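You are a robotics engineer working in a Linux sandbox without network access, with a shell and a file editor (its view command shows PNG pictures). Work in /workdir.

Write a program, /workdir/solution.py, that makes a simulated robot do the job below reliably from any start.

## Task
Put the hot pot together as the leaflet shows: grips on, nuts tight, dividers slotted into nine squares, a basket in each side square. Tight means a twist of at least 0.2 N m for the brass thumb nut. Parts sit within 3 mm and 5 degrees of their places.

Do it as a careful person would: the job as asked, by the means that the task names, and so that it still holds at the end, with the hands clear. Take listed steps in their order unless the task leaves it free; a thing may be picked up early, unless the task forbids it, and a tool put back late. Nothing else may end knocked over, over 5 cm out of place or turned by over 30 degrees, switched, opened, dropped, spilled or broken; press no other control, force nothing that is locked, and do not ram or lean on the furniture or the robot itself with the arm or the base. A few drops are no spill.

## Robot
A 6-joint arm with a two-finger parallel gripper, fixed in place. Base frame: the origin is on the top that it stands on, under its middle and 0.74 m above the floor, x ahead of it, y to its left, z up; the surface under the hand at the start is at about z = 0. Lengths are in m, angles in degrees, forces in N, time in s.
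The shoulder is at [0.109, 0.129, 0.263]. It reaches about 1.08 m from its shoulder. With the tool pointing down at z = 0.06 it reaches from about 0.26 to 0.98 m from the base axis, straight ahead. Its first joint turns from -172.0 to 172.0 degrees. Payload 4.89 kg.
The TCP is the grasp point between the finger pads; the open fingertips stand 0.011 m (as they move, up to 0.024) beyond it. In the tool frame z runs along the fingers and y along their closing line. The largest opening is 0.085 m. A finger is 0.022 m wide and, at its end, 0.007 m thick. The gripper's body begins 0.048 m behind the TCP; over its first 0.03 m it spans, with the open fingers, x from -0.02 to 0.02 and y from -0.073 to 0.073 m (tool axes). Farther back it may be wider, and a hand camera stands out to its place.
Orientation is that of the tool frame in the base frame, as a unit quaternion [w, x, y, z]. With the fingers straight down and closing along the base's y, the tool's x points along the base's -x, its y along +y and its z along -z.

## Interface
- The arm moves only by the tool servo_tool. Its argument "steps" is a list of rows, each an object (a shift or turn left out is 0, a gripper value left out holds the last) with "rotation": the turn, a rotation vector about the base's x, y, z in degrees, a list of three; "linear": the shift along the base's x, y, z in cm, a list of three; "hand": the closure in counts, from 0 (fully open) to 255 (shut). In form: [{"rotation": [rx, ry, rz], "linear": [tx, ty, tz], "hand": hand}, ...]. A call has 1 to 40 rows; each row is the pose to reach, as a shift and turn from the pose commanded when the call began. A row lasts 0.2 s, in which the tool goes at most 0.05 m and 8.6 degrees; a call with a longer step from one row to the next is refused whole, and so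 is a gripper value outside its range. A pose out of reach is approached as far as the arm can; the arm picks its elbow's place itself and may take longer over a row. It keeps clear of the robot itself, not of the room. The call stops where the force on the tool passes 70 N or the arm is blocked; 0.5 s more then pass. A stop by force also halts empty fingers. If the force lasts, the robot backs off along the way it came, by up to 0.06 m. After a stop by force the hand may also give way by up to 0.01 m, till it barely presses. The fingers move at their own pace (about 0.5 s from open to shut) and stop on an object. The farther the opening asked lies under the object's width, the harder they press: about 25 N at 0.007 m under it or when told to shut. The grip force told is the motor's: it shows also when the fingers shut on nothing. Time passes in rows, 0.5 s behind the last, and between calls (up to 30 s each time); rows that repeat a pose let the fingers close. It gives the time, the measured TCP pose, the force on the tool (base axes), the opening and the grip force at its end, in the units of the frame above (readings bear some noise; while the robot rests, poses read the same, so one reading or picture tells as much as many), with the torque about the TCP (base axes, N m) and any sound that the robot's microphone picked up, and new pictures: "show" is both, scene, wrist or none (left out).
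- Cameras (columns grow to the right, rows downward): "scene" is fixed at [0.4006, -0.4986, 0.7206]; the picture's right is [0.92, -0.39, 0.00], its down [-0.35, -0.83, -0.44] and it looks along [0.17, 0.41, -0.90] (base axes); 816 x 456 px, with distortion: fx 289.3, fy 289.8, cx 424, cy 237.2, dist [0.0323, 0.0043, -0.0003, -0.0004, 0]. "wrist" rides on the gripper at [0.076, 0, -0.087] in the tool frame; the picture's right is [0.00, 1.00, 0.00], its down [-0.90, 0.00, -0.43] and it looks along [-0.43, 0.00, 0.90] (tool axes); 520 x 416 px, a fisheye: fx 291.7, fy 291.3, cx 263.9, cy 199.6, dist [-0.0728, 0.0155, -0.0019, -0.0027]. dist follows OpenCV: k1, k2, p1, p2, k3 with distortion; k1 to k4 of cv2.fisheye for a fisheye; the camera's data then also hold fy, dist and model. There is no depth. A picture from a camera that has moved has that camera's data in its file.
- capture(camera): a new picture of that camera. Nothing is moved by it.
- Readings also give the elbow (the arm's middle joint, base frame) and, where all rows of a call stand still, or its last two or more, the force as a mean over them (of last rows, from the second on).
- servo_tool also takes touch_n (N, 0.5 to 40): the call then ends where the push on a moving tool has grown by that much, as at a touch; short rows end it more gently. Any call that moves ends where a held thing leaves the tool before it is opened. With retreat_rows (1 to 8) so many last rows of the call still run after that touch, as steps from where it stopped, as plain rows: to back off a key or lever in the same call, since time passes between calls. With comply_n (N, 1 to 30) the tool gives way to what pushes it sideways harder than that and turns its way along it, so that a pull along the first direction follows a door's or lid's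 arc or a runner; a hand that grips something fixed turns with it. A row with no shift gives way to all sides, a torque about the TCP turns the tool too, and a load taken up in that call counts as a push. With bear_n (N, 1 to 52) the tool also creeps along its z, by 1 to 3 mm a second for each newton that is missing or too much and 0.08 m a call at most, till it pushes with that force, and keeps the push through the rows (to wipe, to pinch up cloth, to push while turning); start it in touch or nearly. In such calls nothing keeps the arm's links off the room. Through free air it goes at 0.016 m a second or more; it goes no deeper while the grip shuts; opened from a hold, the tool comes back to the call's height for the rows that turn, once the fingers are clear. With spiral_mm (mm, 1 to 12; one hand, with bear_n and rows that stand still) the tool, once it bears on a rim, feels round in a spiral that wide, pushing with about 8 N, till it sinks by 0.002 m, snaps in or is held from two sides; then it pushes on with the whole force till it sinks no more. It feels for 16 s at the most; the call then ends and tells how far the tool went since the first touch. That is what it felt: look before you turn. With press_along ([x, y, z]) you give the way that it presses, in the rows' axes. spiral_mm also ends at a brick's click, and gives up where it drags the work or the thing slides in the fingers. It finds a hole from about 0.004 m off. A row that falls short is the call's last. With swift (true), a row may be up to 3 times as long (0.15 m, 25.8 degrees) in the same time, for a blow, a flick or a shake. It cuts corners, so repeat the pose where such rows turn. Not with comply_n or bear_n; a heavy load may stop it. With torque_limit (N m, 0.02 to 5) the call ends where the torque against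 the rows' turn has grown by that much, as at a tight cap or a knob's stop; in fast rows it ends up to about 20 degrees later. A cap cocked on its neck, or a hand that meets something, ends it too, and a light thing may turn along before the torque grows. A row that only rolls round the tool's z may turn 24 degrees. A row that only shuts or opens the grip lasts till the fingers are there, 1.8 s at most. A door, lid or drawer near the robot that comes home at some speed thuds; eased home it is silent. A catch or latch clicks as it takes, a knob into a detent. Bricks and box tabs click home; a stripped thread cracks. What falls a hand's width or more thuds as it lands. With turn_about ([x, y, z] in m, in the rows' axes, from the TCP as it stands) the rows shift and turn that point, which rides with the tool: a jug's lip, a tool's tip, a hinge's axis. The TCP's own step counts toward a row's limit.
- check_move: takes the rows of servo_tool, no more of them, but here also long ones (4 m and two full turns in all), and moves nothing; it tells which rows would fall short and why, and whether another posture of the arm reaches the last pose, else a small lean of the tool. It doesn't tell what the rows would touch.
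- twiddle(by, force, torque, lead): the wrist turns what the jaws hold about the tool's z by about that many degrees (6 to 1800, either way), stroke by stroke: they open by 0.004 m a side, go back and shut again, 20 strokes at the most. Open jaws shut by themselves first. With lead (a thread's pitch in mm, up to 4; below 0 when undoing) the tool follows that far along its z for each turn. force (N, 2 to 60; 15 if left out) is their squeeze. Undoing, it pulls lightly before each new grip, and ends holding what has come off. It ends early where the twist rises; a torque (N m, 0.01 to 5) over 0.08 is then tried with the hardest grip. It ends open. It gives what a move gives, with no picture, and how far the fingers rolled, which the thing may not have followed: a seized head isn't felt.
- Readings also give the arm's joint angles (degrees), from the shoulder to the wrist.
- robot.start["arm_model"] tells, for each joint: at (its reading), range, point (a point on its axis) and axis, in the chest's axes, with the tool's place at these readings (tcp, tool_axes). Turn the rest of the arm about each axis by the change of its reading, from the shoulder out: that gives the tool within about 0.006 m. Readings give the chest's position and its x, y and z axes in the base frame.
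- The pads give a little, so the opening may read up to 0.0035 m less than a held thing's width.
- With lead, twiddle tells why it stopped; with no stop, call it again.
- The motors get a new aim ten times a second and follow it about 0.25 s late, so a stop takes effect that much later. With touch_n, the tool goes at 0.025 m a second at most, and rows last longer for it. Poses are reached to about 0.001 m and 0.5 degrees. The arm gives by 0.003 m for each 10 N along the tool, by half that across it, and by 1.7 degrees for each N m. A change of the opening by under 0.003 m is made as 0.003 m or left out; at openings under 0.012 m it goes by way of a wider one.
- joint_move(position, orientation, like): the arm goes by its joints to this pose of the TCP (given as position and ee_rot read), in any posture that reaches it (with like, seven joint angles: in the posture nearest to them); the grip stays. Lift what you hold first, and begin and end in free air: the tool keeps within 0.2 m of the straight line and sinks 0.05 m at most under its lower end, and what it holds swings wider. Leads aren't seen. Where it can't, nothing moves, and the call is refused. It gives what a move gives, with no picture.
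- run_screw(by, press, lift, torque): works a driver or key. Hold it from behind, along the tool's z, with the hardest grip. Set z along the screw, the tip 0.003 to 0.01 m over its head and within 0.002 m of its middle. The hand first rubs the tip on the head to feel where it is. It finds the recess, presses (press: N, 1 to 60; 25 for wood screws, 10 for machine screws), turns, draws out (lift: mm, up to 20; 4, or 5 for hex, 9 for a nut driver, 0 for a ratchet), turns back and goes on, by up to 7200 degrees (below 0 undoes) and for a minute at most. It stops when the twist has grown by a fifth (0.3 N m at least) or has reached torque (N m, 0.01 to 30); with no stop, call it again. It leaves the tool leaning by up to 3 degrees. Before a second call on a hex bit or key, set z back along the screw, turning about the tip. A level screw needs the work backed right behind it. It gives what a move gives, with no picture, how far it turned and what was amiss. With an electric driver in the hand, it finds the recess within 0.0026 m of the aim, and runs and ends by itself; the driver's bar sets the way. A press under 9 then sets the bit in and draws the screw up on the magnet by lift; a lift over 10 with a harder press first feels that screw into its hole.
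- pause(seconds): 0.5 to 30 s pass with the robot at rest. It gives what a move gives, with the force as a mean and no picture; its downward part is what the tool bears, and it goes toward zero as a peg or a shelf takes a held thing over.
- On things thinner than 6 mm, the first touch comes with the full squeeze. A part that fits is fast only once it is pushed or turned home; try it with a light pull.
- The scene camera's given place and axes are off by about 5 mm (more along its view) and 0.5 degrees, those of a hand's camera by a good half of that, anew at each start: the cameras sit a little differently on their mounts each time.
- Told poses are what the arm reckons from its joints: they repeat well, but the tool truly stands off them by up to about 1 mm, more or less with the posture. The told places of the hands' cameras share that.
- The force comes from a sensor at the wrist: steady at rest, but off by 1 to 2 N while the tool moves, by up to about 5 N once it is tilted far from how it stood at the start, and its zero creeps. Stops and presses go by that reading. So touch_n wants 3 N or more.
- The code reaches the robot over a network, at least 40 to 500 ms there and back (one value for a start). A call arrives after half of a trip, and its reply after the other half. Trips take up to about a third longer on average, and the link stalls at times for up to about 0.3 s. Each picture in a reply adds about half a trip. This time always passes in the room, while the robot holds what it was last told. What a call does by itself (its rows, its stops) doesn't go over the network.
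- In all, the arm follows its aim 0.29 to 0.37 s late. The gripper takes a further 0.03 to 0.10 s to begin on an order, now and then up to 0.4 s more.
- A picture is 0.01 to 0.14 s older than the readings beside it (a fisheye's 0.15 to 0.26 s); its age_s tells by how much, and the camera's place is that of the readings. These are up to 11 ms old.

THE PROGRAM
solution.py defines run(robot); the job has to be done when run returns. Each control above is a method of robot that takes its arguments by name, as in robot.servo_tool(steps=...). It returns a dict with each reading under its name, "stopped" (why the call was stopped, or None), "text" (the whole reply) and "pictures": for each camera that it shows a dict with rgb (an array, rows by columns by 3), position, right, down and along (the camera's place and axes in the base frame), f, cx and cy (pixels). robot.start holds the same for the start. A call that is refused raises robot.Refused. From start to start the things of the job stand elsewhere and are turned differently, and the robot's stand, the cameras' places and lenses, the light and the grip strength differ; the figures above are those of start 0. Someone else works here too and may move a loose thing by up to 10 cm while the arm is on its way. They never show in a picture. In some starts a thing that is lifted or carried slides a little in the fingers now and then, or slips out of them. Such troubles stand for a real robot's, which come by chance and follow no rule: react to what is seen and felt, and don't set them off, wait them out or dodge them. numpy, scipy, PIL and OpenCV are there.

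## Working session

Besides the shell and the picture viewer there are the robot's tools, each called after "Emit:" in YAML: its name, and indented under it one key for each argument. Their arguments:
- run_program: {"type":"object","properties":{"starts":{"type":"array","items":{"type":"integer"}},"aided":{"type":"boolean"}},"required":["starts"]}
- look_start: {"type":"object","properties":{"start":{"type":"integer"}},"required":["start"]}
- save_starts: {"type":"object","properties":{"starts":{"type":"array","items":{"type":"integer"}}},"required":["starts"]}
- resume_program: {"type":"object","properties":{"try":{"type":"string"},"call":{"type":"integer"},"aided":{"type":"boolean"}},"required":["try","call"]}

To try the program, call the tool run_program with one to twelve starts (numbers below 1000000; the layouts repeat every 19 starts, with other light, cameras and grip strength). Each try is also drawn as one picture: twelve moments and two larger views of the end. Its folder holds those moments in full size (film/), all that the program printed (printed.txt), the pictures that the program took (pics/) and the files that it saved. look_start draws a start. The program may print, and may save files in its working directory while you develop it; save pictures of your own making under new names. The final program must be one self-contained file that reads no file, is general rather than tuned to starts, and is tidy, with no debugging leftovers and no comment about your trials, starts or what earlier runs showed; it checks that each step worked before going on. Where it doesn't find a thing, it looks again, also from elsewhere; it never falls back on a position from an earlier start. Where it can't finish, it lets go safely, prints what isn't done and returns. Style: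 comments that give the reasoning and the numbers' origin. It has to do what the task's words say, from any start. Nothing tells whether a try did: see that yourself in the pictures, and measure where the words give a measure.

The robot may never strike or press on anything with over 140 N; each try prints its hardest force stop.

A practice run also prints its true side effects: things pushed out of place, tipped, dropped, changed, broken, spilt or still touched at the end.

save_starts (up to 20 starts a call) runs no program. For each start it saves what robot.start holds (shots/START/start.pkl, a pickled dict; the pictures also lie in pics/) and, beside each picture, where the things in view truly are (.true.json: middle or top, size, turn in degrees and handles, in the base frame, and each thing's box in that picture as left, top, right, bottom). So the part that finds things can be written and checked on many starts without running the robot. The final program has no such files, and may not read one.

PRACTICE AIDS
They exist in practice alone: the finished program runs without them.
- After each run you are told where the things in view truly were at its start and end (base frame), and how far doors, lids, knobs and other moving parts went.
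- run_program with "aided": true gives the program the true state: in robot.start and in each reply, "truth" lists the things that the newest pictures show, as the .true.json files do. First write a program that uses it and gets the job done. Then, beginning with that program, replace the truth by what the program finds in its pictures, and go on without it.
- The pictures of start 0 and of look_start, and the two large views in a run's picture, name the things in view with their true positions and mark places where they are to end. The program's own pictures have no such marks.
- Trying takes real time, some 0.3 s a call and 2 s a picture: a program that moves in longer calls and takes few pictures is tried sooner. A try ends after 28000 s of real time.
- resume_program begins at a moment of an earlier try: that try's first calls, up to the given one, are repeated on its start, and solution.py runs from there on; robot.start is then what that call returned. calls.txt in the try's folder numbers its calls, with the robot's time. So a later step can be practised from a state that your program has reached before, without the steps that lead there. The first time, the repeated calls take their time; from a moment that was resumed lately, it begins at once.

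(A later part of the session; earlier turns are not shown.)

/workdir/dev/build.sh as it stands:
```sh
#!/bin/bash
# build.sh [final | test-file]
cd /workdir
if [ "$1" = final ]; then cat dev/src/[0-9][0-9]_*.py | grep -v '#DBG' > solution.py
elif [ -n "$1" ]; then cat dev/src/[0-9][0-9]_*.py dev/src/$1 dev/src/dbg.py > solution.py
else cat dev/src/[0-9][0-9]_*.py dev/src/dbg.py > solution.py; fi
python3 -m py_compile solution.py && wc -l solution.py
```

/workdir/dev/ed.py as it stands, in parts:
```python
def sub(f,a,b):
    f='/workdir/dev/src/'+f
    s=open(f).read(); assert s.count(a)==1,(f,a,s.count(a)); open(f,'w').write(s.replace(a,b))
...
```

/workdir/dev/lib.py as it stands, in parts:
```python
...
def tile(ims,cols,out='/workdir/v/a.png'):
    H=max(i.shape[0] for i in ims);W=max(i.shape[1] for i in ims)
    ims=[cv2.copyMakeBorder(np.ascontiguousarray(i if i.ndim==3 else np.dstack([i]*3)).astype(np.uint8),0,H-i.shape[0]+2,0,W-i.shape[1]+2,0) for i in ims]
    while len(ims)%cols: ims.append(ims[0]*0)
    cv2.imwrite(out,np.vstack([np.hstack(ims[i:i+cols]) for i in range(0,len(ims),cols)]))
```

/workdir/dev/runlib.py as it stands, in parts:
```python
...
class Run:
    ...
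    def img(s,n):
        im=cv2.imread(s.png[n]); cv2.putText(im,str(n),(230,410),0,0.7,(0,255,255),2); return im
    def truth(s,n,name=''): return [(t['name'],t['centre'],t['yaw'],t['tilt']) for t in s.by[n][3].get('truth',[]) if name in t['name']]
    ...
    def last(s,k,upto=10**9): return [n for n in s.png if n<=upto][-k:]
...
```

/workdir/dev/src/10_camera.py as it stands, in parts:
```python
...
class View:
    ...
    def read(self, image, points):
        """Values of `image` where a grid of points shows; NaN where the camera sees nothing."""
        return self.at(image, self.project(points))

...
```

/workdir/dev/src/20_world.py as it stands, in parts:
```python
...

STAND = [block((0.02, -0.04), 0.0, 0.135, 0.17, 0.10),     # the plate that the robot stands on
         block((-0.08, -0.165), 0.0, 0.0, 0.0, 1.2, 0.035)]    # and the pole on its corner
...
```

```bash
cd /workdir/dev; python3 - <<'E'
exec(open('ed.py').read())
sub('20_world.py','0.135, 0.17, 0.10),     # the plate that the robot stands on','0.135, 0.17, 0.12),     # the plate that the robot stands on')
E
sed -i "s/^PLAN = .*/PLAN = {'grip': 0, 'nut': 0, 'divider': 1.0, 'basket': 0.0}/" src/t7.py; ./build.sh t7.py; cat src/70_take.py src/80_put.py
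```

```text
2622 solution.py
# ---------------------------------------------------------------------------------- taking things

# Where each kind is pinched: the height on it, and how far the fingertips go past that point. On
# flat things this leaves them 3 to 4 mm over the table.
PINCH = {"grip": (0.010, 0.0055), "nut": (0.011, 0.0055), "basket": (0.094, 0.013), "divider": (0.046, 0.012)}
HOVER = 0.07                                   # from here the open jaws frame a thing in the picture

# The pads leave a thing free along its x. It may also slide downward in them, and pivot a little.
IN_JAWS = spread(0.005, 0.001, 0.00002, 0.2, 0.02, 0.7)
SLIDING = spread(0.0002, 0.0002, 0.005, 0.3, 1.0, 0.7)


class Grasp:
    def __init__(self, thing, turn, pitch, width, opening, cost):
        height, past = PINCH[thing.kind]
        if height < 0.02:
            height += 0.009 * abs(math.sin(math.radians(pitch)))     # a leaning pad's corner dips
        yaw = thing.yaw + turn
        pinch = make_pose(thing.point([0, 0, height]), yaw, pitch)
        self.pose = shifted(pinch, (past - finger_reach(width)) * tool_axes(pinch)[:, 2])
        self.turn, self.pitch, self.width, self.opening, self.cost = turn, pitch, width, opening, cost
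        self.thing = thing
        self.posed = upright(thing.kind, thing.place, yaw) if thing.kind in ROUND_KINDS else thing

    def on(self, thing):
        return Grasp(thing, self.turn, self.pitch, self.width, self.opening, self.cost)


def grasps(thing):
    """Ways to take a thing. Leaning gains reach and gets round neighbours; it costs more towards
    the camera's side, where the camera comes low and sees the thing at a slant."""
    leans = {0: 0.0, -15: 1.0, -30: 2.0, 15: 2.0, -45: 3.5, 30: 4.0}
    if thing.kind == "divider":
        leans = {-20: 0.0, -30: 1.0, -40: 3.0}     # so that the camera sees its near end
        jaws = [(0, 0.002, 0.016, 0.0)]
    elif thing.kind == "grip":
        jaws = [(0, 2 * GRIP_HALF[1], 0.046, 0.0), (90, 2 * GRIP_HALF[0], 0.085, 3.0)]
    else:
        width = 2 * (NUT_RADIUS if thing.kind == "nut" else KNOB_RADIUS)
        jaws = [(turn, width, 0.042, 0.0) for turn in range(0, 180, 15)]
    return [Grasp(thing, turn + flip, pitch, width, opening, cost + leans[pitch])
            for turn, width, opening, cost in jaws for flip in (0, 180) for pitch in leans]


def in_tool(thing, pose):
    axes = tool_axes(pose)
    return Thing(thing.kind, (thing.place - pose[:3]) @ axes, axes.T @ thing.axes)


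def tool_pose(held, seat):
    """The tool pose that brings a held thing onto its seat."""
    axes = seat.axes @ held.axes.T
    return pose_of(seat.place - axes @ held.place, axes)


class Picker(Bench):
    """Takes things from the table and keeps track of how they lie in the jaws."""

    def turning(self, poses):
        """How far the wrist has to turn to each pose, in half turns."""
        now = to_polar(self.arm.pose)[3]
        return np.array([abs(to_polar(pose)[3] - now) for pose in poses]) / 180.0

    def seat_costs(self, held, opening, seats):
        """For each of these seats, how awkward it is to bring a thing held like this there."""
        poses = np.array([tool_pose(held, seat) for seat in seats])
        balls = hand_balls(opening)
        body = balls[balls[:, 2] < -0.03]
        gaps = np.min([clearance(poses, body, self.blocks()), clearance(poses, balls, self.blocks(but=[self.pot])),
                       clearance(raised(poses, 0.09), balls, self.blocks())], axis=0)
        return np.where(gaps > 0.001, 100.0 * np.maximum(0.0, 0.02 - gaps) + self.turning(poses), np.inf)

    def best_grasp(self, things, seats, blocks_for):
        """The easiest grasp on any of these things with which it can also be put in place."""
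        options = []
        for thing in things:
            blocks = blocks_for(thing)
            for opening, group in itertools.groupby(grasps(thing), lambda grasp: grasp.opening):
                group = list(group)
                poses = np.array([grasp.pose for grasp in group])
                gaps = np.min([clearance(raised(poses, lift), hand_balls(opening), blocks)
                               for lift in (0.0, HOVER / 2, HOVER, 0.13)], axis=0)
                costs = 250.0 * np.maximum(0.0, 0.015 - gaps) + self.turning(poses)
                options += [(grasp.cost + cost, grasp) for grasp, cost, gap in zip(group, costs, gaps) if gap > 0.002]
        for _, grasp in sorted(options, key=lambda option: option[0]):
            held = in_tool(grasp.posed, grasp.pose)
            if (np.isfinite(self.seat_costs(held, grasp.width + 0.012, seats)).any()
                    and self.way(self.arm.pose, raised(grasp.pose, HOVER), hand_balls(grasp.opening)) is not None):
                return grasp
        return None

    def close_on(self, grasp):
        """Comes down from the hover pose, shuts the jaws and checks what they hold by its width."""
        if self.arm.feel(grasp.pose, 8.0, pace=0.005):
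            self.arm.straight(raised(self.arm.pose, HOVER))
            raise Astray(f"the hand met something on its way down to the {grasp.thing.kind}", grasp.thing.place)
        self.arm.settle_on(grasp.pose)
        if not self.arm.shut_on(grasp.width, over=0.003):
            width = self.arm.opening
            self.arm.jaws(grasp.opening)
            self.arm.straight(raised(grasp.pose, HOVER))
            raise Astray(f"the jaws shut to {width * 1000:.1f} mm, which is no {grasp.thing.kind}", grasp.thing.place)
        note('grasp', grasp.thing, grasp.turn, grasp.pitch)  #DBG
        self.width = self.arm.opening
        # The pads bring the thing into their middle and into line with them.
        held = in_tool(grasp.posed, self.arm.pose)
        planned = in_tool(grasp.posed, grasp.pose)
        self.held = Thing(held.kind, held.place * [1, 0, 1], planned.axes)

    def fetch_part(self, kind, seats):
        """Picks up a grip, a nut or a basket. Since things may be moved at any time, it is looked
        at from above with its neighbours, and once more between the open jaws."""
        def of_kind():
            return [part for part in self.parts if part.kind == kind]

        def choose(parts):
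            return self.best_grasp(parts, seats, lambda part: self.blocks(but=[part]))

        looked, doubts = None, 0
        for _ in range(10):
            if not self.search(of_kind):
                raise Astray(f"no {kind} stands on the table", self.pot.place)
            grasp = choose([part for part in of_kind() if looked is not None and apart(part.place, looked) < 0.03])
            grasp = grasp or choose(of_kind())
            spot = (grasp.thing if grasp else of_kind()[0]).place
            if looked is None or apart(spot, looked) > 0.03:
                yaws = grasp.pose[3] + TURNS if grasp else None
                self.update_parts([self.look_at(spot, 0.33, yaws)], spot, 0.2)
                looked = spot
                continue
            if not grasp:
                break
            self.arm.jaws(grasp.opening)
            self.travel([raised(grasp.pose, HOVER)])
            seen, share, _ = fit([self.arm.look()], grasp.posed, ON_TABLE, (14, 6, 3))
            note('hover', seen, share, (seen.place - grasp.thing.place) * 1e3)  #DBG
            if share < 0.4:
                looked, doubts = None, doubts + 1
                if doubts > 2:
                    break
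                continue
            grasp.thing.place = seen.place * [1, 1, 0]
            if kind not in ROUND_KINDS:
                grasp.thing.axes = level_axes(seen.yaw)
            if apart(seen.place, spot) < 0.006:
                self.parts.remove(grasp.thing)
                self.close_on(grasp.on(grasp.thing))
                self.held = self.seen_in_jaws(self.arm.look(), IN_JAWS)[0]
                self.arm.straight(raised(self.arm.pose, 0.11))
                return
        self.parts = [part for part in self.parts if apart(part.place, spot) > 0.015]
        raise Astray(f"the {kind} does not stand so that it can be taken as usual", spot)

    def find_dividers(self):
        """The dividers in the rack, each with whether its slots seem to be up. The look is repeated
        from another side till it is squarely on the rack and has all their ends in sight."""
        for attempt in range(4):
            if not self.search(lambda: self.rack):
                raise Trouble("the rack is nowhere to be seen")
            aim = self.rack
            yaws = sorted(aim.yaw + np.arange(0.0, 360.0, 90.0), key=lambda yaw: abs(wrap(yaw - self.arm.pose[3])))
            self.arm.jaws(0.085)
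            view = self.look_at(aim.place + RACK_TOP * UP, 0.28, np.roll(yaws, -min(attempt, 1)), high=15.0)
            self.update_parts([view], aim.place, 0.2)
            lines, self.racked = spot_dividers([view], self.rack.place), []
            for _, place, yaw in lines:
                divider = upright("divider", place + (RACK_TOP - DIVIDER_HEIGHT) * UP, yaw)
                shift, plain = divider_shift(view, divider)
                note('divider', divider.moved(np.array([shift, 0, 0, 0, 0, 0])), plain)  #DBG
                if plain > 0.3:
                    self.racked.append(divider.moved(np.array([shift, 0, 0, 0, 0, 0])))
            if self.racked:
                self.rack = rack_under(self.racked, self.rack.place)
                square = apart(self.rack.place, aim.place) < 0.04 and abs(wrap(self.rack.yaw - aim.yaw, 90.0)) < 20
                if attempt == 3 or (square and len(self.racked) == len(lines)):
                    return [(divider, slots_up(view, divider)) for divider in self.racked]
        raise Astray("no divider stands in the rack", self.rack.place)

    def hover_over(self, grasp):
        """Looks at a divider from just above. Tells whether its slots are up, or None if it is not
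        in its place any more."""
        self.arm.jaws(grasp.opening)
        self.travel([raised(grasp.pose, HOVER)])
        view, ends = self.arm.look(), (near_end(grasp.thing, self.arm.axes),)
        shift, plain = divider_shift(view, grasp.thing, ends)
        note('hover', shift * 1e3, plain)  #DBG
        return slots_up(view, grasp.thing, ends) if plain > 0.3 and abs(shift) < 0.004 else None

    def take_divider(self, grasp):
        self.racked.remove(grasp.thing)
        self.close_on(grasp)

    def divider_grasp(self, dividers, among, seats):
        def blocks_for(divider):
            return self.blocks(but=[self.rack]) + [b for other in among if other is not divider for b in blocks_of(other)]

        return self.best_grasp(dividers, seats, blocks_for)

    def within_reach(self, seats, way=np.zeros(3)):
        """Those of the rack's dividers that the hand could take if the rack were moved by `way`."""
        moved = [Thing("divider", divider.place + way, divider.axes) for divider in self.racked]
        return [divider for divider, there in zip(self.racked, moved) if self.divider_grasp([there], moved, seats)]

    def slide_rack(self, way):
        """Moves the rack by the divider that is held in it: as far along `way` as the arm reaches,
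        and as leaves the rack 1 cm off everything else."""
        shifts = np.linspace(0.0, 1.0, 13)[1:, None] * way
        blocks, rack = self.blocks(but=[self.rack]), self.rack.point(box(DIVIDER_HALF, 0.08, 0.01, 0.06))
        free = clearance(shifted(self.arm.pose, shifts), hand_balls(0.016), blocks) > 0.002
        outline = np.linspace(rack[:, None], rack[None], 9).reshape(-1, 3)
        free &= distance(outline + shifts[:, None], blocks + STAND).min(1) > 0.01
        if free[0]:
            start = self.arm.point
            self.arm.feel(shifted(self.arm.pose, shifts[np.cumprod(free).sum() - 1]), 20.0)
            moved = (self.arm.point - start) * [1, 1, 0]
            note('slid rack', moved * 1e3, self.arm.reading['ft_force'])  #DBG
            self.dragged += moved
            for thing in (self.rack, *self.racked):
                thing.place = thing.place + moved
            self.arm.straight(shifted(self.arm.pose, -0.001 * unit(way)))       # off the posts again

    def bring_rack_in_reach(self, seats):
        """The hand can only lean along a divider, so those that stand crosswise may be too far or
        too near for it. It then moves the rack by one that it can take; tells whether it did."""
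        handles = self.within_reach(seats)
        if len(handles) in (0, len(self.racked)):
            return False
        ways = [shift * self.rack.axes[:, 1] for shift in (0.0, 0.02, -0.02, 0.04, -0.04, 0.07, -0.07)]
        way = max(ways, key=lambda way: len(self.within_reach(seats, way)))
        if not way.any():
            return False
        leading = max(handles, key=lambda divider: divider.place @ way)
        grasp = self.divider_grasp([leading], self.racked, seats)
        if self.hover_over(grasp) is not None:
            self.take_divider(grasp)
            self.slide_rack(way + 0.01 * unit(way))
            self.let_go()
        return True

    def fetch_divider(self, up, seats):
        """Picks up a divider that has its slots up, or down. The look from close by decides that.
        Before the last one is lifted out, it takes the rack back to its place."""
        other_way = []
        for attempt in range(6):
            dividers = [(divider, seems_up) for divider, seems_up in self.find_dividers()
                        if all(apart(divider.place, place) > 0.01 for place in other_way)]
            if not dividers:
                raise Astray(f"the rack holds no divider with its slots {'up' if up else 'down'}", self.rack.place)
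            if attempt < 2 and not other_way and self.bring_rack_in_reach(seats):
                continue
            likely = [divider for divider, seems_up in dividers if seems_up == up]
            grasp = self.divider_grasp(likely or [divider for divider, _ in dividers], self.racked, seats)
            is_up = self.hover_over(grasp) if grasp else None
            if is_up == up:
                self.take_divider(grasp)
                if len(self.fitted("divider")) == 3 and self.dragged.any():
                    self.slide_rack(-self.dragged)
                self.arm.straight(raised(self.arm.pose, 0.11))
                return
            if is_up is not None:
                other_way.append(grasp.thing.place)
        raise Trouble("no divider could be taken from the rack")

    def let_go(self):
        """Opens just far enough to come free, and backs away upward."""
        self.held = None
        self.arm.jaws(min(0.085, max(self.width + 0.010, 0.014)))
        self.arm.straight(raised(self.arm.pose, HOVER))

    def load(self, held):
        """A held thing in the base frame."""
        return Thing(held.kind, self.arm.point + self.arm.axes @ held.place, self.arm.axes @ held.axes)

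    def seen_in_jaws(self, view, leeway, lower=0.0):
        """How the held thing lies by this picture, and how well that fits. Where it fits badly,
        what was thought before stands."""
        if abs(self.held.axes[1, 0]) > 0.7:                # held by its ends
            leeway = leeway[[1, 0, 2, 4, 3, 5]]
        load = self.load(self.held)
        load.place[2] -= lower
        seen, share, _ = fit([view], load, leeway, (10, 5, 2))
        seen = in_tool(seen, self.arm.pose)
        pivot = Rotation.from_matrix(seen.axes @ self.held.axes.T).as_rotvec() * [0, 1, 0]
        note('load', seen.kind, lower, (seen.place - self.held.place) * 1e3, np.degrees(pivot[1]), share)  #DBG
        if share < 0.4:
            return self.held, 0.0
        return Thing(seen.kind, seen.place * [1, 0, 1], Rotation.from_rotvec(pivot).as_matrix() @ self.held.axes), share

    def see_slide(self, view):
        """Follows a held grip that has slid down in the jaws."""
        seen, _ = max((self.seen_in_jaws(view, SLIDING, lower) for lower in (0.0, 0.005)), key=lambda fitted: fitted[1])
        if np.linalg.norm(seen.place - self.held.place) > 0.001:
            note('SLID')  #DBG
            self.held = seen


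def rack_under(dividers, near):
    """The rack that has these dividers in its slots, and lies nearest to a rough place."""
    yaw = dividers[0].yaw + np.median([wrap(divider.yaw - dividers[0].yaw, 180.0) for divider in dividers])
    along, across, _ = (np.array([divider.place - near for divider in dividers]) @ level_axes(yaw)).T
    middles = [across.min() - slot for slot in RACK_SLOTS]
    middle = min(middles, key=lambda m: abs(m) + 10.0 * max(0.0, across.max() - m - RACK_SLOTS[-1] - 0.01))
    return upright("rack", near + level_axes(yaw) @ [np.median(along), middle, 0.0], yaw)


def near_end(divider, axes):
    """The sign of the divider's end that lies on the camera's side of the tool."""
    return int(np.sign(divider.axes[:, 0] @ axes[:, 0]))


# ---------------------------------------------------------------------------------- fitting

NUT_REST = 0.0775                              # the nut slides this low on the stud before it bites

# The height of a thing's foot from which it is felt down, with room for a slide in the jaws.
LEAD_IN = {"grip": STUD_TOP + 0.012, "nut": STUD_TOP + 0.012, "divider": RIM_TOP + 0.016, "basket": RIM_TOP + 0.016}
# So close to its seat's height a thing can't be standing on an edge any more, and may have slid
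# by as much. A grip may slide by more than that, so the camera has to follow it.
NEARLY_DOWN = {"grip": 0.003, "nut": 0.005, "divider": 0.018, "basket": 0.022}


class Seat:
    """A part's place in the pot's own axes, and the turns in which it fits there."""

    def __init__(self, kind, place, turns, slots_up=False):
        self.kind, self.place, self.turns, self.slots_up = kind, np.array(place), turns, slots_up

    def on(self, pot):
        return [upright(self.kind, pot.point(self.place), pot.yaw + turn) for turn in self.turns]


class Fitter(Picker):
    """Puts held things in their places on the pot."""
    spirals_left = 9               # feeling round may drag the pot by 5 mm, and it has to stay within 5 cm

    def fit_pot(self, views, leeway):
        """The pot by these pictures, and how well it fits. The edges of the baskets' knobs, and of
        what is held (then there is just one picture), would pass for the pot's own."""
        bodies = [basket.point(BODIES["basket"]) for basket in self.fitted("basket")]
        bodies += [self.load(self.held).skin] if self.held else []
        pot, share, _ = fit([view.without(bodies) for view in views], self.pot, leeway)
        note('pot', pot, share, (pot.place - self.pot.place) * 1e3)  #DBG
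        return upright(pot.kind, pot.place * [1, 1, 0], pot.yaw), share

    def look_into_pot(self, *yaws):
        """Measures the pot, which slides and turns when it is worked on, from above its middle. The
        camera's errors drop out between opposite yaws, and also with the one yaw that the hand will
        have at work. A fit that moves the pot far is repeated on new pictures."""
        away = 0.31 if self.held and self.held.kind == "basket" else 0.26
        for _ in range(4):
            views = [self.look_at(self.pot.point([0, 0, 0.06]), away, yaw + TURNS, (15, 0, 30)) for yaw in yaws]
            pot, share = self.fit_pot(views, ON_TABLE)
            if share > 0.4 and apart(pot.place, self.pot.place) < 0.015:
                self.pot = pot
                return
            for _, place, turn in spot_pots(views, self.pot.place, 0.15)[:1]:
                pot = upright(self.pot.kind, place, self.pot.yaw + wrap(turn - self.pot.yaw, 180.0))
                self.pot = fit(views, pot, ON_TABLE, (14, 6, 3))[0]
        raise Trouble("the pot is not where it was")

    def pot_stands(self, view, kind):
        """Checks the pot in a picture from just over a seat. From over its inside that also tells
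        its place as the hand sees it; over a lug too little of it shows for that."""
        pot, share = self.fit_pot([view], UNTURNED)
        inside = kind in ("divider", "basket")
        stands = share > 0.4 and apart(pot.place, self.pot.place) < (0.003 if inside else 0.008)
        if stands and inside:
            self.pot = pot
        return stands

    def press_down(self, height, force=6.0):
        """Feels straight down to a little under a height, and tells whether it met anything. A
        brush with a chamfer on the way doesn't end it."""
        for _ in range(3):
            before = self.arm.point[2]
            if not self.arm.feel(make_pose([*self.arm.point[:2], height - 0.007], *self.arm.pose[3:]), force):
                return False
            note('lowered', (self.arm.point[2] - height) * 1e3, self.arm.reading['ft_force'])  #DBG
            if self.arm.point[2] < height + 0.002 or before - self.arm.point[2] < 0.003:
                break
        return True

    def lower(self, seat, feel_round):
        """Feels the held thing down to its seat, and may feel round for that if it stands on an edge.
        A divider that then sinks with an end over 4 mm aside has gone down beside its guide."""
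        def height():
            return tool_pose(self.held, seat)[2]

        for on_edge in (False, True) if feel_round and self.spirals_left else (False,):
            if on_edge:
                self.spirals_left -= 1
                self.arm.servo([{}] * 5, bear_n=10.0, spiral_mm=2.5, press_along=[0, 0, -1])
                note('spiral', (self.arm.pose - tool_pose(self.held, seat))[:3] * 1e3, self.arm.offset_to(tool_pose(self.held, seat))[3:])  #DBG
                self.arm.straight(raised(self.arm.pose, 0.001))
            if not self.press_down(height()):
                return False
            if seat.kind == "grip" and self.arm.point[2] > height() + NEARLY_DOWN[seat.kind]:
                self.see_slide(self.arm.look())
            if self.arm.point[2] < height() + NEARLY_DOWN[seat.kind]:
                aside = np.abs((self.load(self.held).skin - seat.skin) @ seat.axes[:, 1]).max()
                note('aside', aside * 1e3)  #DBG
                return seat.kind != "divider" or aside < 0.004
        return False

    def put(self, seat):
        """Brings the held thing onto its seat, and still holds it. For what goes into the pot, a
        new look comes before feeling round, since that may shift it in the jaws."""
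        lift = LEAD_IN[seat.kind] - seat.place[2]
        for again in range(3):
            costs = self.seat_costs(self.held, self.width + 0.012, seat.on(self.pot))
            choice = costs.argmin()
            if costs[choice] == np.inf:
                raise Trouble(f"the hand cannot get to the {seat.kind}'s place")

            def lead_in():
                return raised(tool_pose(self.held, seat.on(self.pot)[choice]), lift)

            if again:
                self.look_into_pot(lead_in()[3])
            self.travel([lead_in()])
            view = self.arm.look()
            if not self.pot_stands(view, seat.kind) and not again:
                continue
            if seat.kind == "grip":
                self.see_slide(view)
            self.arm.settle_on(lead_in())
            if self.lower(seat.on(self.pot)[choice], feel_round=again or seat.kind in ("grip", "nut")):
                return
            self.arm.straight(raised(self.arm.pose, lead_in()[2] - self.arm.point[2]))
        raise Trouble(f"the {seat.kind} does not go into its place")

    def feel_top(self, point):
        """Presses lightly on a point with a fingertip, and tells how far above it something is met
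        (-0.007 if nothing is)."""
        self.arm.jaws(0.0)
        taps = [make_pose(point - 0.003 * heading(yaw + 90.0) + finger_reach(0.0) * UP, yaw)
                for yaw in self.arm.pose[3] + TURNS]
        tap = taps[self.travel([raised(tap, 0.035) for tap in taps])]
        proud = self.arm.point[2] - tap[2] if self.press_down(tap[2]) else -0.007
        self.arm.straight(raised(tap, HOVER))
        return proud

    def sits(self, seat, look):
        """Checks a part on its seat, by touch or in the picture that `look()` takes."""
        wanted = seat.on(self.pot)[0]
        if seat.kind == "divider":
            return abs(self.feel_top(wanted.point([0, 0, DIVIDER_HEIGHT]))) < 0.0025
        if seat.kind == "nut":
            return True            # taking it anew to turn it will tell
        view = look()
        if seat.kind == "basket":  # measured against the pot in the same picture, by its knob alone
            self.pot_stands(view, seat.kind)
            wanted = upright("knob", self.pot.point(seat.place), 0.0)
        seen, share, _ = fit([view], wanted, ON_TABLE, (10, 5, 2))
        note('sits', seat.kind, share, (seen.place - wanted.place) * 1e3)  #DBG
        return share > 0.35 and apart(seen.place, wanted.place) < 0.0022

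    def turn_nut(self, seat, proud, undo):
        """Turns down a nut that stands `proud` of its place, and tells whether the twist rose. It
        runs 5.5 mm on a 1 mm thread, after up to a turn to catch it. The stop at 0.25 N m is a
        quarter more than is asked and about all that a weak grip holds; fingers that slip on the
        tight nut still work it a little tighter."""
        lower = NUT_REST + NUT_HEIGHT - NUT_TOP - proud
        grasps = [Grasp(nut.moved(np.array([0, 0, -lower, 0, 0, 0])), 0, 0, 2 * NUT_RADIUS, 0.036, 0.0)
                  for nut in seat.on(self.pot)]
        grasps.sort(key=lambda grasp: self.turning([grasp.pose])[0])
        self.arm.jaws(grasps[0].opening)
        grasp = grasps[self.travel([raised(grasp.pose, HOVER) for grasp in grasps])]
        self.close_on(grasp)
        self.held = None
        if undo:
            self.arm.call("twiddle", by=-400, force=25, torque=0.5, lead=-1.0)
            note('undo', self.arm.pose[2:4] * [1e3, 1], [l for l in self.arm.reading['text'].split('\n')[12:]])  #DBG
        lowest = grasp.pose[2] - proud
        for torque in [0.25] * 8 + [0.22] * 3:
            lead = 1.0 if self.arm.point[2] > lowest + 0.0015 else 0.01    # no lower than the nut goes
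            tight = "torque" in self.arm.call("twiddle", by=720, force=15, torque=torque, lead=lead)
            note('twiddle', self.arm.pose[2:4] * [1e3, 1], [l for l in self.arm.reading['text'].split('\n')[12:]], [(t['centre'], t['yaw']) for t in self.arm.reading.get('truth', []) if 'nut' in t['name'] and t['centre'][2] > 0.05])  #DBG
            if tight:
                self.arm.call("twiddle", by=90, force=15, torque=0.32, lead=0.01)
                note('twiddle', [l for l in self.arm.reading['text'].split('\n')[12:]])  #DBG
                break
            if self.arm.point[2] < lowest - 0.001:
                self.arm.straight(raised(self.arm.pose, lowest - self.arm.point[2]))
        self.arm.straight(raised(self.arm.pose, HOVER))
        return tight

    def tighten(self, seat):
        """A nut is done when the twist has risen and its top is felt where a nut on the grip has
        it. One that binds higher up has caught askew, and is undone by a turn first."""
        top = self.pot.point([*seat.place[:2], NUT_TOP])
        proud, tight = NUT_REST + NUT_HEIGHT - NUT_TOP, False
        for _ in range(3):
            tight = self.turn_nut(seat, max(proud, 0.0), undo=tight and proud > 0)
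            proud = self.feel_top(top)
            if tight and abs(proud) < 0.0025:
                return
        raise Astray("the nut does not come tight on its grip", top)
```

Emit:
run_program:
  starts: [0,1,3,4,7,9]
  aided: true

```text
start 0: the program ran to its end; ended at 882 s after 351 calls; force stops 0; side effects: none; picture: runs/044_start0/film.png
truly, at the start (base frame, m): hot pot middle [0.58, -0.306, 0.042], turned -180.0 degrees; divider middle [0.918, -0.213, 0.039], turned -102.0 degrees; divider middle [0.879, -0.204, 0.039], turned -102.0 degrees; divider middle [0.839, -0.196, 0.039], turned -102.0 degrees; divider middle [0.8, -0.187, 0.039], turned -102.0 degrees; dipping basket middle [0.574, -0.111, 0.055], turned 140.0 degrees; dipping basket middle [0.094, -0.444, 0.055], turned -120.0 degrees; dipping basket middle [0.324, -0.289, 0.055], turned -45.0 degrees; dipping basket middle [0.225, -0.304, 0.055], turned 6.0 degrees; wooden grip middle [0.235, -0.521, 0.007], turned 116.0 degrees; wooden grip middle [0.415, -0.047, 0.007], turned 61.0 degrees; brass thumb nut middle [0.366, -0.424, 0.007], turned -165.0 degrees; brass thumb nut middle [0.283, -0.404, 0.007], turned -81.0 degrees
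truly, at the end (base frame, m): hot pot middle [0.58, -0.306, 0.042], turned -180.0 degrees; divider middle [0.581, -0.342, 0.033], turned -180.0 degrees; divider middle [0.58, -0.27, 0.033], turned 0.0 degrees; divider middle [0.545, -0.306, 0.033], turned 90.0 degrees; divider middle [0.616, -0.306, 0.033], turned -90.0 degrees; dipping basket middle [0.574, -0.111, 0.055], turned 140.0 degrees; dipping basket middle [0.094, -0.444, 0.055], turned -120.0 degrees; dipping basket middle [0.324, -0.289, 0.055], turned -45.0 degrees; dipping basket middle [0.225, -0.304, 0.055], turned 6.0 degrees; wooden grip middle [0.235, -0.521, 0.007], turned 116.0 degrees; wooden grip middle [0.415, -0.047, 0.007], turned 61.0 degrees; brass thumb nut middle [0.366, -0.424, 0.007], turned -165.0 degrees; brass thumb nut middle [0.283, -0.404, 0.007], turned -81.0 degrees; leaflet middle [0.567, -0.599, 0.133], turned -175.0 degrees; divider rack middle [0.843, -0.197, 0.014], turned 166.0 degrees
RESULT divider ok call 47 steps 3 setbacks 0 time 158
RESULT divider ok call 128 steps 3 setbacks 0 time 158
RESULT divider ok call 211 steps 3 setbacks 0 time 135
RESULT divider ok call 286 steps 3 setbacks 0 time 169

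start 1: the program ran to its end; ended at 1445 s after 581 calls; force stops 0; side effects: none; picture: runs/044_start1/film.png
truly, at the start (base frame, m): 
truly, at the end (base frame, m): hot pot middle [0.339, -0.555, 0.042], turned -102.0 degrees; divider middle [0.303, -0.547, 0.033], turned 78.0 degrees; divider middle [0.374, -0.562, 0.033], turned -102.0 degrees; divider middle [0.331, -0.589, 0.033], turned -12.0 degrees; divider middle [0.346, -0.52, 0.033], turned -12.0 degrees; dipping basket middle [0.116, -0.631, 0.055], turned 29.0 degrees; dipping basket middle [0.155, -0.87, 0.055], turned -3.0 degrees; dipping basket middle [0.244, -0.835, 0.055], turned -36.0 degrees; dipping basket middle [0.309, -0.946, 0.055], turned -179.0 degrees; wooden grip middle [0.507, -0.893, 0.007], turned 77.0 degrees; wooden grip middle [0.354, -0.848, 0.007], turned 36.0 degrees; brass thumb nut middle [0.122, -0.736, 0.007], turned -33.0 degrees; brass thumb nut middle [0.526, -0.783, 0.007], turned -94.0 degrees; leaflet middle [0.622, -0.431, 0.133], turned -90.0 degrees; divider rack middle [0.27, -0.23, 0.014], turned -88.0 degrees
RESULT divider ok call 46 steps 4 setbacks 0 time 255
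RESULT divider ok call 167 steps 6 setbacks 1 time 374
RESULT divider ok call 336 steps 4 setbacks 0 time 253
RESULT divider ok call 457 steps 6 setbacks 1 time 309

start 3: the program ran to its end; ended at 778 s after 314 calls; force stops 0; side effects: none; picture: runs/044_start3/film.png
truly, at the start (base frame, m): hot pot middle [0.303, -0.489, 0.042], turned -93.0 degrees; divider middle [0.279, -0.131, 0.039], turned -3.0 degrees; divider middle [0.277, -0.171, 0.039], turned -3.0 degrees; divider middle [0.275, -0.211, 0.039], turned -3.0 degrees; divider middle [0.273, -0.251, 0.039], turned -3.0 degrees; dipping basket middle [0.47, -0.878, 0.055], turned -160.0 degrees; dipping basket middle [0.059, -0.72, 0.055], turned 114.0 degrees; dipping basket middle [0.402, -0.712, 0.055], turned 48.0 degrees; dipping basket middle [0.224, -0.769, 0.055], turned 94.0 degrees; wooden grip middle [0.12, -0.596, 0.007], turned 59.0 degrees; wooden grip middle [0.338, -0.981, 0.007], turned -143.0 degrees; brass thumb nut middle [0.178, -0.879, 0.007], turned 33.0 degrees; brass thumb nut middle [0.358, -0.872, 0.007], turned 176.0 degrees; leaflet middle [0.583, -0.55, 0.133], turned -83.0 degrees
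truly, at the end (base frame, m): hot pot middle [0.303, -0.489, 0.042], turned -93.0 degrees; divider middle [0.267, -0.488, 0.033], turned -93.0 degrees; divider middle [0.31, -0.243, 0.097], turned -29.0 degrees; divider middle [0.275, -0.21, 0.039], turned -3.0 degrees; divider middle [0.273, -0.253, 0.039], turned -3.0 degrees; dipping basket middle [0.47, -0.878, 0.055], turned -160.0 degrees; dipping basket middle [0.059, -0.72, 0.055], turned 114.0 degrees; dipping basket middle [0.402, -0.712, 0.055], turned 48.0 degrees; dipping basket middle [0.224, -0.769, 0.055], turned 94.0 degrees; wooden grip middle [0.12, -0.596, 0.007], turned 59.0 degrees; wooden grip middle [0.338, -0.981, 0.007], turned -143.0 degrees; brass thumb nut middle [0.178, -0.879, 0.007], turned 33.0 degrees; brass thumb nut middle [0.358, -0.872, 0.007], turned 176.0 degrees; divider rack middle [0.276, -0.191, 0.014], turned -93.0 degrees
RESULT divider ok call 46 steps 4 setbacks 0 time 233
RESULT divider FAILED call 166 steps 13 setbacks 6 time 396

start 4: the program ran to its end; ended at 709 s after 242 calls; force stops 0; side effects: none; picture: runs/044_start4/film.png
truly, at the start (base frame, m): 
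truly, at the end (base frame, m): hot pot middle [0.312, -0.497, 0.042], turned -90.0 degrees; divider middle [0.329, -0.49, 0.037], turned -78.0 degrees; divider middle [0.277, -0.497, 0.033], turned -90.0 degrees; divider middle [0.392, -0.194, 0.039], turned -3.0 degrees; divider middle [0.39, -0.234, 0.039], turned -3.0 degrees; dipping basket middle [0.094, -0.665, 0.055], turned -100.0 degrees; dipping basket middle [0.536, -0.742, 0.055], turned -148.0 degrees; dipping basket middle [0.318, -0.971, 0.055], turned 177.0 degrees; dipping basket middle [0.489, -0.946, 0.055], turned -46.0 degrees; wooden grip middle [0.271, -0.747, 0.007], turned 23.0 degrees; wooden grip middle [0.402, -0.757, 0.007], turned 70.0 degrees; brass thumb nut middle [0.186, -0.914, 0.007], turned 99.0 degrees; brass thumb nut middle [0.498, -0.666, 0.007], turned -79.0 degrees; leaflet middle [0.618, -0.405, 0.133], turned -91.0 degrees; divider rack middle [0.393, -0.174, 0.014], turned -93.0 degrees
RESULT divider ok call 43 steps 4 setbacks 0 time 240
RESULT divider FAILED call 162 steps 13 setbacks 6 time 316

start 7: the program ran to its end; ended at 908 s after 293 calls; force stops 0; side effects: none; picture: runs/044_start7/film.png
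truly, at the start (base frame, m): hot pot middle [0.269, 0.568, 0.042], turned 19.0 degrees; divider middle [0.337, 0.202, 0.039], turned -156.0 degrees; divider middle [0.321, 0.239, 0.039], turned -156.0 degrees; divider middle [0.304, 0.276, 0.039], turned -156.0 degrees; divider middle [0.288, 0.312, 0.039], turned -156.0 degrees; dipping basket middle [0.195, 0.868, 0.055], turned -129.0 degrees; dipping basket middle [0.314, 0.803, 0.055], turned 118.0 degrees; dipping basket middle [0.214, 0.774, 0.055], turned 93.0 degrees; dipping basket middle [0.297, 0.95, 0.055], turned 38.0 degrees; wooden grip middle [0.032, 0.87, 0.007], turned -113.0 degrees; wooden grip middle [0.056, 0.982, 0.007], turned 168.0 degrees; brass thumb nut middle [-0.057, 0.833, 0.007], turned 29.0 degrees; brass thumb nut middle [0.114, 0.803, 0.007], turned -71.0 degrees; leaflet middle [-0.063, 0.545, 0.133], turned 96.0 degrees
truly, at the end (base frame, m): hot pot middle [0.269, 0.568, 0.042], turned 19.0 degrees; divider middle [0.272, 0.57, 0.005], turned -160.0 degrees; divider middle [0.258, 0.603, 0.033], turned 19.0 degrees; divider middle [0.304, 0.276, 0.039], turned -156.0 degrees; divider middle [0.288, 0.312, 0.039], turned -156.0 degrees; dipping basket middle [0.195, 0.868, 0.055], turned -129.0 degrees; dipping basket middle [0.314, 0.803, 0.055], turned 118.0 degrees; dipping basket middle [0.214, 0.774, 0.055], turned 93.0 degrees; dipping basket middle [0.297, 0.95, 0.055], turned 38.0 degrees; wooden grip middle [0.032, 0.87, 0.007], turned -113.0 degrees; wooden grip middle [0.056, 0.982, 0.007], turned 168.0 degrees; brass thumb nut middle [-0.057, 0.833, 0.007], turned 29.0 degrees; brass thumb nut middle [0.114, 0.803, 0.007], turned -71.0 degrees; divider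 rack middle [0.313, 0.257, 0.014], turned 114.0 degrees; leaflet middle [-0.063, 0.545, 0.133], turned 96.0 degrees
RESULT divider ok call 49 steps 4 setbacks 0 time 304
RESULT divider FAILED call 179 steps 13 setbacks 6 time 431

start 9: the program ran to its end; ended at 1511 s after 550 calls; force stops 0; side effects: none; picture: runs/044_start9/film.png
truly, at the start (base frame, m): hot pot middle [0.532, -0.15, 0.042], turned -40.0 degrees; divider middle [0.316, 0.155, 0.039], turned 43.0 degrees; divider middle [0.344, 0.126, 0.039], turned 43.0 degrees; divider middle [0.371, 0.097, 0.039], turned 43.0 degrees; divider middle [0.399, 0.068, 0.039], turned 43.0 degrees; dipping basket middle [0.74, -0.397, 0.055], turned -170.0 degrees; dipping basket middle [0.671, -0.476, 0.055], turned -138.0 degrees; dipping basket middle [0.974, -0.349, 0.055], turned 170.0 degrees; dipping basket middle [0.816, -0.457, 0.055], turned 142.0 degrees; wooden grip middle [0.408, -0.305, 0.007], turned -92.0 degrees; wooden grip middle [0.651, -0.333, 0.007], turned 131.0 degrees; brass thumb nut middle [0.752, -0.231, 0.007], turned 129.0 degrees; brass thumb nut middle [0.938, -0.476, 0.007], turned -110.0 degrees
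truly, at the end (base frame, m): hot pot middle [0.532, -0.15, 0.042], turned -40.0 degrees; divider middle [0.555, -0.123, 0.033], turned 140.0 degrees; divider middle [0.509, -0.178, 0.033], turned -40.0 degrees; divider middle [0.504, -0.127, 0.033], turned 50.0 degrees; divider middle [0.559, -0.173, 0.033], turned -130.0 degrees; dipping basket middle [0.74, -0.397, 0.055], turned -170.0 degrees; dipping basket middle [0.671, -0.476, 0.055], turned -138.0 degrees; dipping basket middle [0.974, -0.349, 0.055], turned 170.0 degrees; dipping basket middle [0.816, -0.457, 0.055], turned 142.0 degrees; wooden grip middle [0.408, -0.305, 0.007], turned -92.0 degrees; wooden grip middle [0.651, -0.333, 0.007], turned 131.0 degrees; brass thumb nut middle [0.752, -0.231, 0.007], turned 129.0 degrees; brass thumb nut middle [0.938, -0.476, 0.007], turned -110.0 degrees; leaflet middle [0.746, 0.004, 0.133], turned -47.0 degrees; divider rack middle [0.352, 0.113, 0.014], turned -47.0 degrees
RESULT divider ok call 61 steps 3 setbacks 0 time 180
RESULT divider ok call 150 steps 5 setbacks 1 time 220
RESULT divider ok call 244 steps 3 setbacks 0 time 144
RESULT divider ok call 317 steps 9 setbacks 2 time 630
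```

```bash
cd /workdir/dev; for s in 3 4 7; do echo "== $s"; grep -E "TROUBLE|INJECTED|located|stage|RESULT|dragged|set down|near|STOP" ../runs/044_start$s/log.txt | awk -F'[][ ]' '$2>160' | cut -c1-190 | head -40; done; python3 - <<'E'
exec(open('/workdir/dev/runlib.py').read())
ims=[]
for s in (3,4,7):
    r=Run(f'044_start{s}'); ns=r.last(4); ims+=[r.img(n) for n in ns[:3]]; print(s,r.truth(ns[-1],'divider'))
tile(ims,3)
E
```

```text
== 3
[166 380.4] INJECTED [ 0.3261 -0.2736  0.1895]
[166 380.4] TROUBLE it slipped out of the fingers
[179 411.4] near ((divider[170.1,-110.0,118.8 yaw -89.89 tilt -0.5,-21.1] 0.5618))
[187 431.6] near ((divider[168.2,-106.6,125.3 yaw -90.04 tilt 0.2,-15.8] 0.6689))
[187 431.6] located divider[168.2,-106.6,125.3 yaw -90.04 tilt 0.2,-15.8] 164
[187 431.6] stage 2 133 6
[198 470.0] TROUBLE the jaws shut to 0.0 mm, which is no divider
[212 504.8] near ((divider[167.4,-114.0,124.7 yaw -90.22 tilt 1.2,-15.5] 0.6668))
[212 504.8] located divider[167.4,-114.0,124.7 yaw -90.22 tilt 1.2,-15.5] 164.3
[212 504.8] stage 2 104 7
[221 532.6] TROUBLE the jaws shut to 0.0 mm, which is no divider
[234 561.2] near ((divider[167.6,-109.5,125.2 yaw -90.07 tilt 0.1,-15.3] 0.6673))
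[234 561.2] located divider[167.6,-109.5,125.2 yaw -90.07 tilt 0.1,-15.3] 164.5
[234 561.2] stage 2 113 8
[243 593.7] TROUBLE the jaws shut to 0.0 mm, which is no divider
[256 622.4] near ((divider[167.3,-107.7,124.7 yaw -90.00 tilt -0.3,-15.3] 0.6621))
[256 622.4] located divider[167.3,-107.7,124.7 yaw -90.00 tilt -0.3,-15.3] 164.5
[256 622.4] stage 2 97 9
[265 650.1] TROUBLE the jaws shut to 0.0 mm, which is no divider
[278 678.4] near ((divider[150.1,-53.6,65.6 yaw -90.03 tilt -2.4,-28.4] 0.6687))
[278 678.4] located divider[150.1,-53.6,65.6 yaw -90.03 tilt -2.4,-28.4] 29.82
[278 678.4] stage 0 498 10
[289 712.0] TROUBLE the jaws shut to 0.0 mm, which is no divider
[305 750.7] near ((divider[146.4,-94.5,60.8 yaw -89.81 tilt -21.3,-29.2] 0.6026))
[305 750.7] located divider[146.4,-94.5,60.8 yaw -89.81 tilt -21.3,-29.2] 39.07
[305 750.7] stage 0 287 7
[313 776.5] TROUBLE the jaws shut to 0.0 mm, which is no divider
[313 776.5] RESULT FAILED
== 4
[162 393.7] INJECTED [ 0.3477 -0.4998  0.1605]
[162 393.7] TROUBLE it slipped out of the fingers
[175 425.1] near ((divider[355.8,-484.7,46.5 yaw -42.46 tilt 13.5,-52.8] 0.6937))
[184 450.7] near ((divider[355.9,-484.7,46.8 yaw -42.90 tilt 13.1,-53.0] 0.632))
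[184 450.7] located divider[355.9,-484.7,46.8 yaw -42.90 tilt 13.1,-53.0] 107.8
[184 450.7] TROUBLE the hand cannot get at the divider where it lies
[195 494.0] near ((divider[355.9,-484.6,46.6 yaw -222.40 tilt -13.2,53.0] 0.6287))
[195 494.0] located divider[355.9,-484.6,46.6 yaw -222.40 tilt -13.2,53.0] 107.5
[195 494.0] TROUBLE the hand cannot get at the divider where it lies
[207 544.3] near ((divider[356.0,-484.6,46.7 yaw -43.12 tilt 13.0,-53.0] 0.6369))
[207 544.3] located divider[356.0,-484.6,46.7 yaw -43.12 tilt 13.0,-53.0] 107.8
[207 544.3] TROUBLE the hand cannot get at the divider where it lies
[219 603.2] near ((divider[355.8,-484.4,46.6 yaw -223.15 tilt -13.1,52.9] 0.6265))
[219 603.2] located divider[355.8,-484.4,46.6 yaw -223.15 tilt -13.1,52.9] 107.9
[219 603.2] TROUBLE the hand cannot get at the divider where it lies
[231 659.4] near ((divider[355.9,-484.7,46.5 yaw -222.80 tilt -13.1,53.0] 0.6291))
[231 659.4] located divider[355.9,-484.7,46.5 yaw -222.80 tilt -13.1,53.0] 107.7
[231 659.4] TROUBLE the hand cannot get at the divider where it lies
[242 709.2] near ((divider[355.9,-484.6,46.7 yaw -43.07 tilt 13.1,-53.0] 0.6448))
[242 709.2] located divider[355.9,-484.6,46.7 yaw -43.07 tilt 13.1,-53.0] 107.8
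[242 709.2] TROUBLE the hand cannot get at the divider where it lies
[242 709.2] RESULT FAILED
== 7
[179 477.7] INJECTED [0.2854 0.5363 0.1441]
[179 477.7] TROUBLE it slipped out of the fingers
[192 509.7] near ((divider[351.6,496.9,8.1 yaw 56.10 tilt -7.0,5.2] 0.3242))
[200 530.9] near ((divider[615.4,769.1,-2.8 yaw -90.24 tilt 0.2,14.5] 0.3875))
[209 557.8] near ((divider[580.6,808.3,38.4 yaw -269.95 tilt 1.5,-37.5] 0.4575))
[217 577.5] near ((divider[614.8,846.2,-3.2 yaw -90.11 tilt 0.2,31.0] 0.3856))
[226 606.4] near ((divider[312.9,592.6,124.6 yaw 65.89 tilt 30.4,-47.6] 0.4053))
[235 632.8] near ((divider[262.7,597.1,3.5 yaw 23.66 tilt 0.2,57.2] 0.4264))
[235 632.8] located divider[262.7,597.1,3.5 yaw 23.66 tilt 0.2,57.2] 86.73
[235 632.8] TROUBLE the hand cannot get at the divider where it lies
[246 679.2] near ((divider[263.7,597.9,4.7 yaw -0.15 tilt -0.6,57.3] 0.4906))
[246 679.2] located divider[263.7,597.9,4.7 yaw -0.15 tilt -0.6,57.3] 88.3
[246 679.2] TROUBLE the hand cannot get at the divider where it lies
[258 740.1] near ((divider[264.4,598.1,4.7 yaw -4.10 tilt -0.8,57.3] 0.4831))
[258 740.1] located divider[264.4,598.1,4.7 yaw -4.10 tilt -0.8,57.3] 88.18
[258 740.1] TROUBLE the hand cannot get at the divider where it lies
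[270 800.9] near ((divider[262.8,597.9,4.5 yaw 19.19 tilt -0.0,57.3] 0.4737))
[270 800.9] located divider[262.8,597.9,4.5 yaw 19.19 tilt -0.0,57.3] 87.84
[270 800.9] TROUBLE the hand cannot get at the divider where it lies
[282 861.7] near ((divider[262.7,597.6,4.6 yaw -162.49 tilt 0.1,-57.3] 0.4759))
[282 861.7] located divider[262.7,597.6,4.6 yaw -162.49 tilt 0.1,-57.3] 87.99
[282 861.7] TROUBLE the hand cannot get at the divider where it lies
[293 908.2] near ((divider[262.8,597.7,4.8 yaw 20.31 tilt 0.0,57.3] 0.474))
[293 908.2] located divider[262.8,597.7,4.8 yaw 20.31 tilt 0.0,57.3] 88.37
[293 908.2] TROUBLE the hand cannot get at the divider where it lies
[293 908.2] RESULT FAILED
3 [('divider', [0.267, -0.488, 0.033], -93.0, 0), ('divider', [0.31, -0.243, 0.097], -29.0, 0), ('divider', [0.275, -0.21, 0.039], -3.0, 177), ('divider', [0.273, -0.253, 0.039], -3.0, 175), ('divider rack', [0.276, -0.191, 0.014], -93.0, 0)]
4 [('divider', [0.329, -0.49, 0.037], -78.0, 109), ('divider', [0.277, -0.497, 0.033], -90.0, 0), ('divider', [0.392, -0.194, 0.039], -3.0, 180), ('divider', [0.39, -0.234, 0.039], -3.0, 180), ('divider rack', [0.393, -0.174, 0.014], -93.0, 0)]
7 [('divider', [0.272, 0.57, 0.005], -160.0, 90), ('divider', [0.258, 0.603, 0.033], 19.0, 0), ('divider', [0.304, 0.276, 0.039], -156.0, 180), ('divider', [0.288, 0.312, 0.039], -156.0, 180), ('divider rack', [0.313, 0.257, 0.014], 114.0, 0)]
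```

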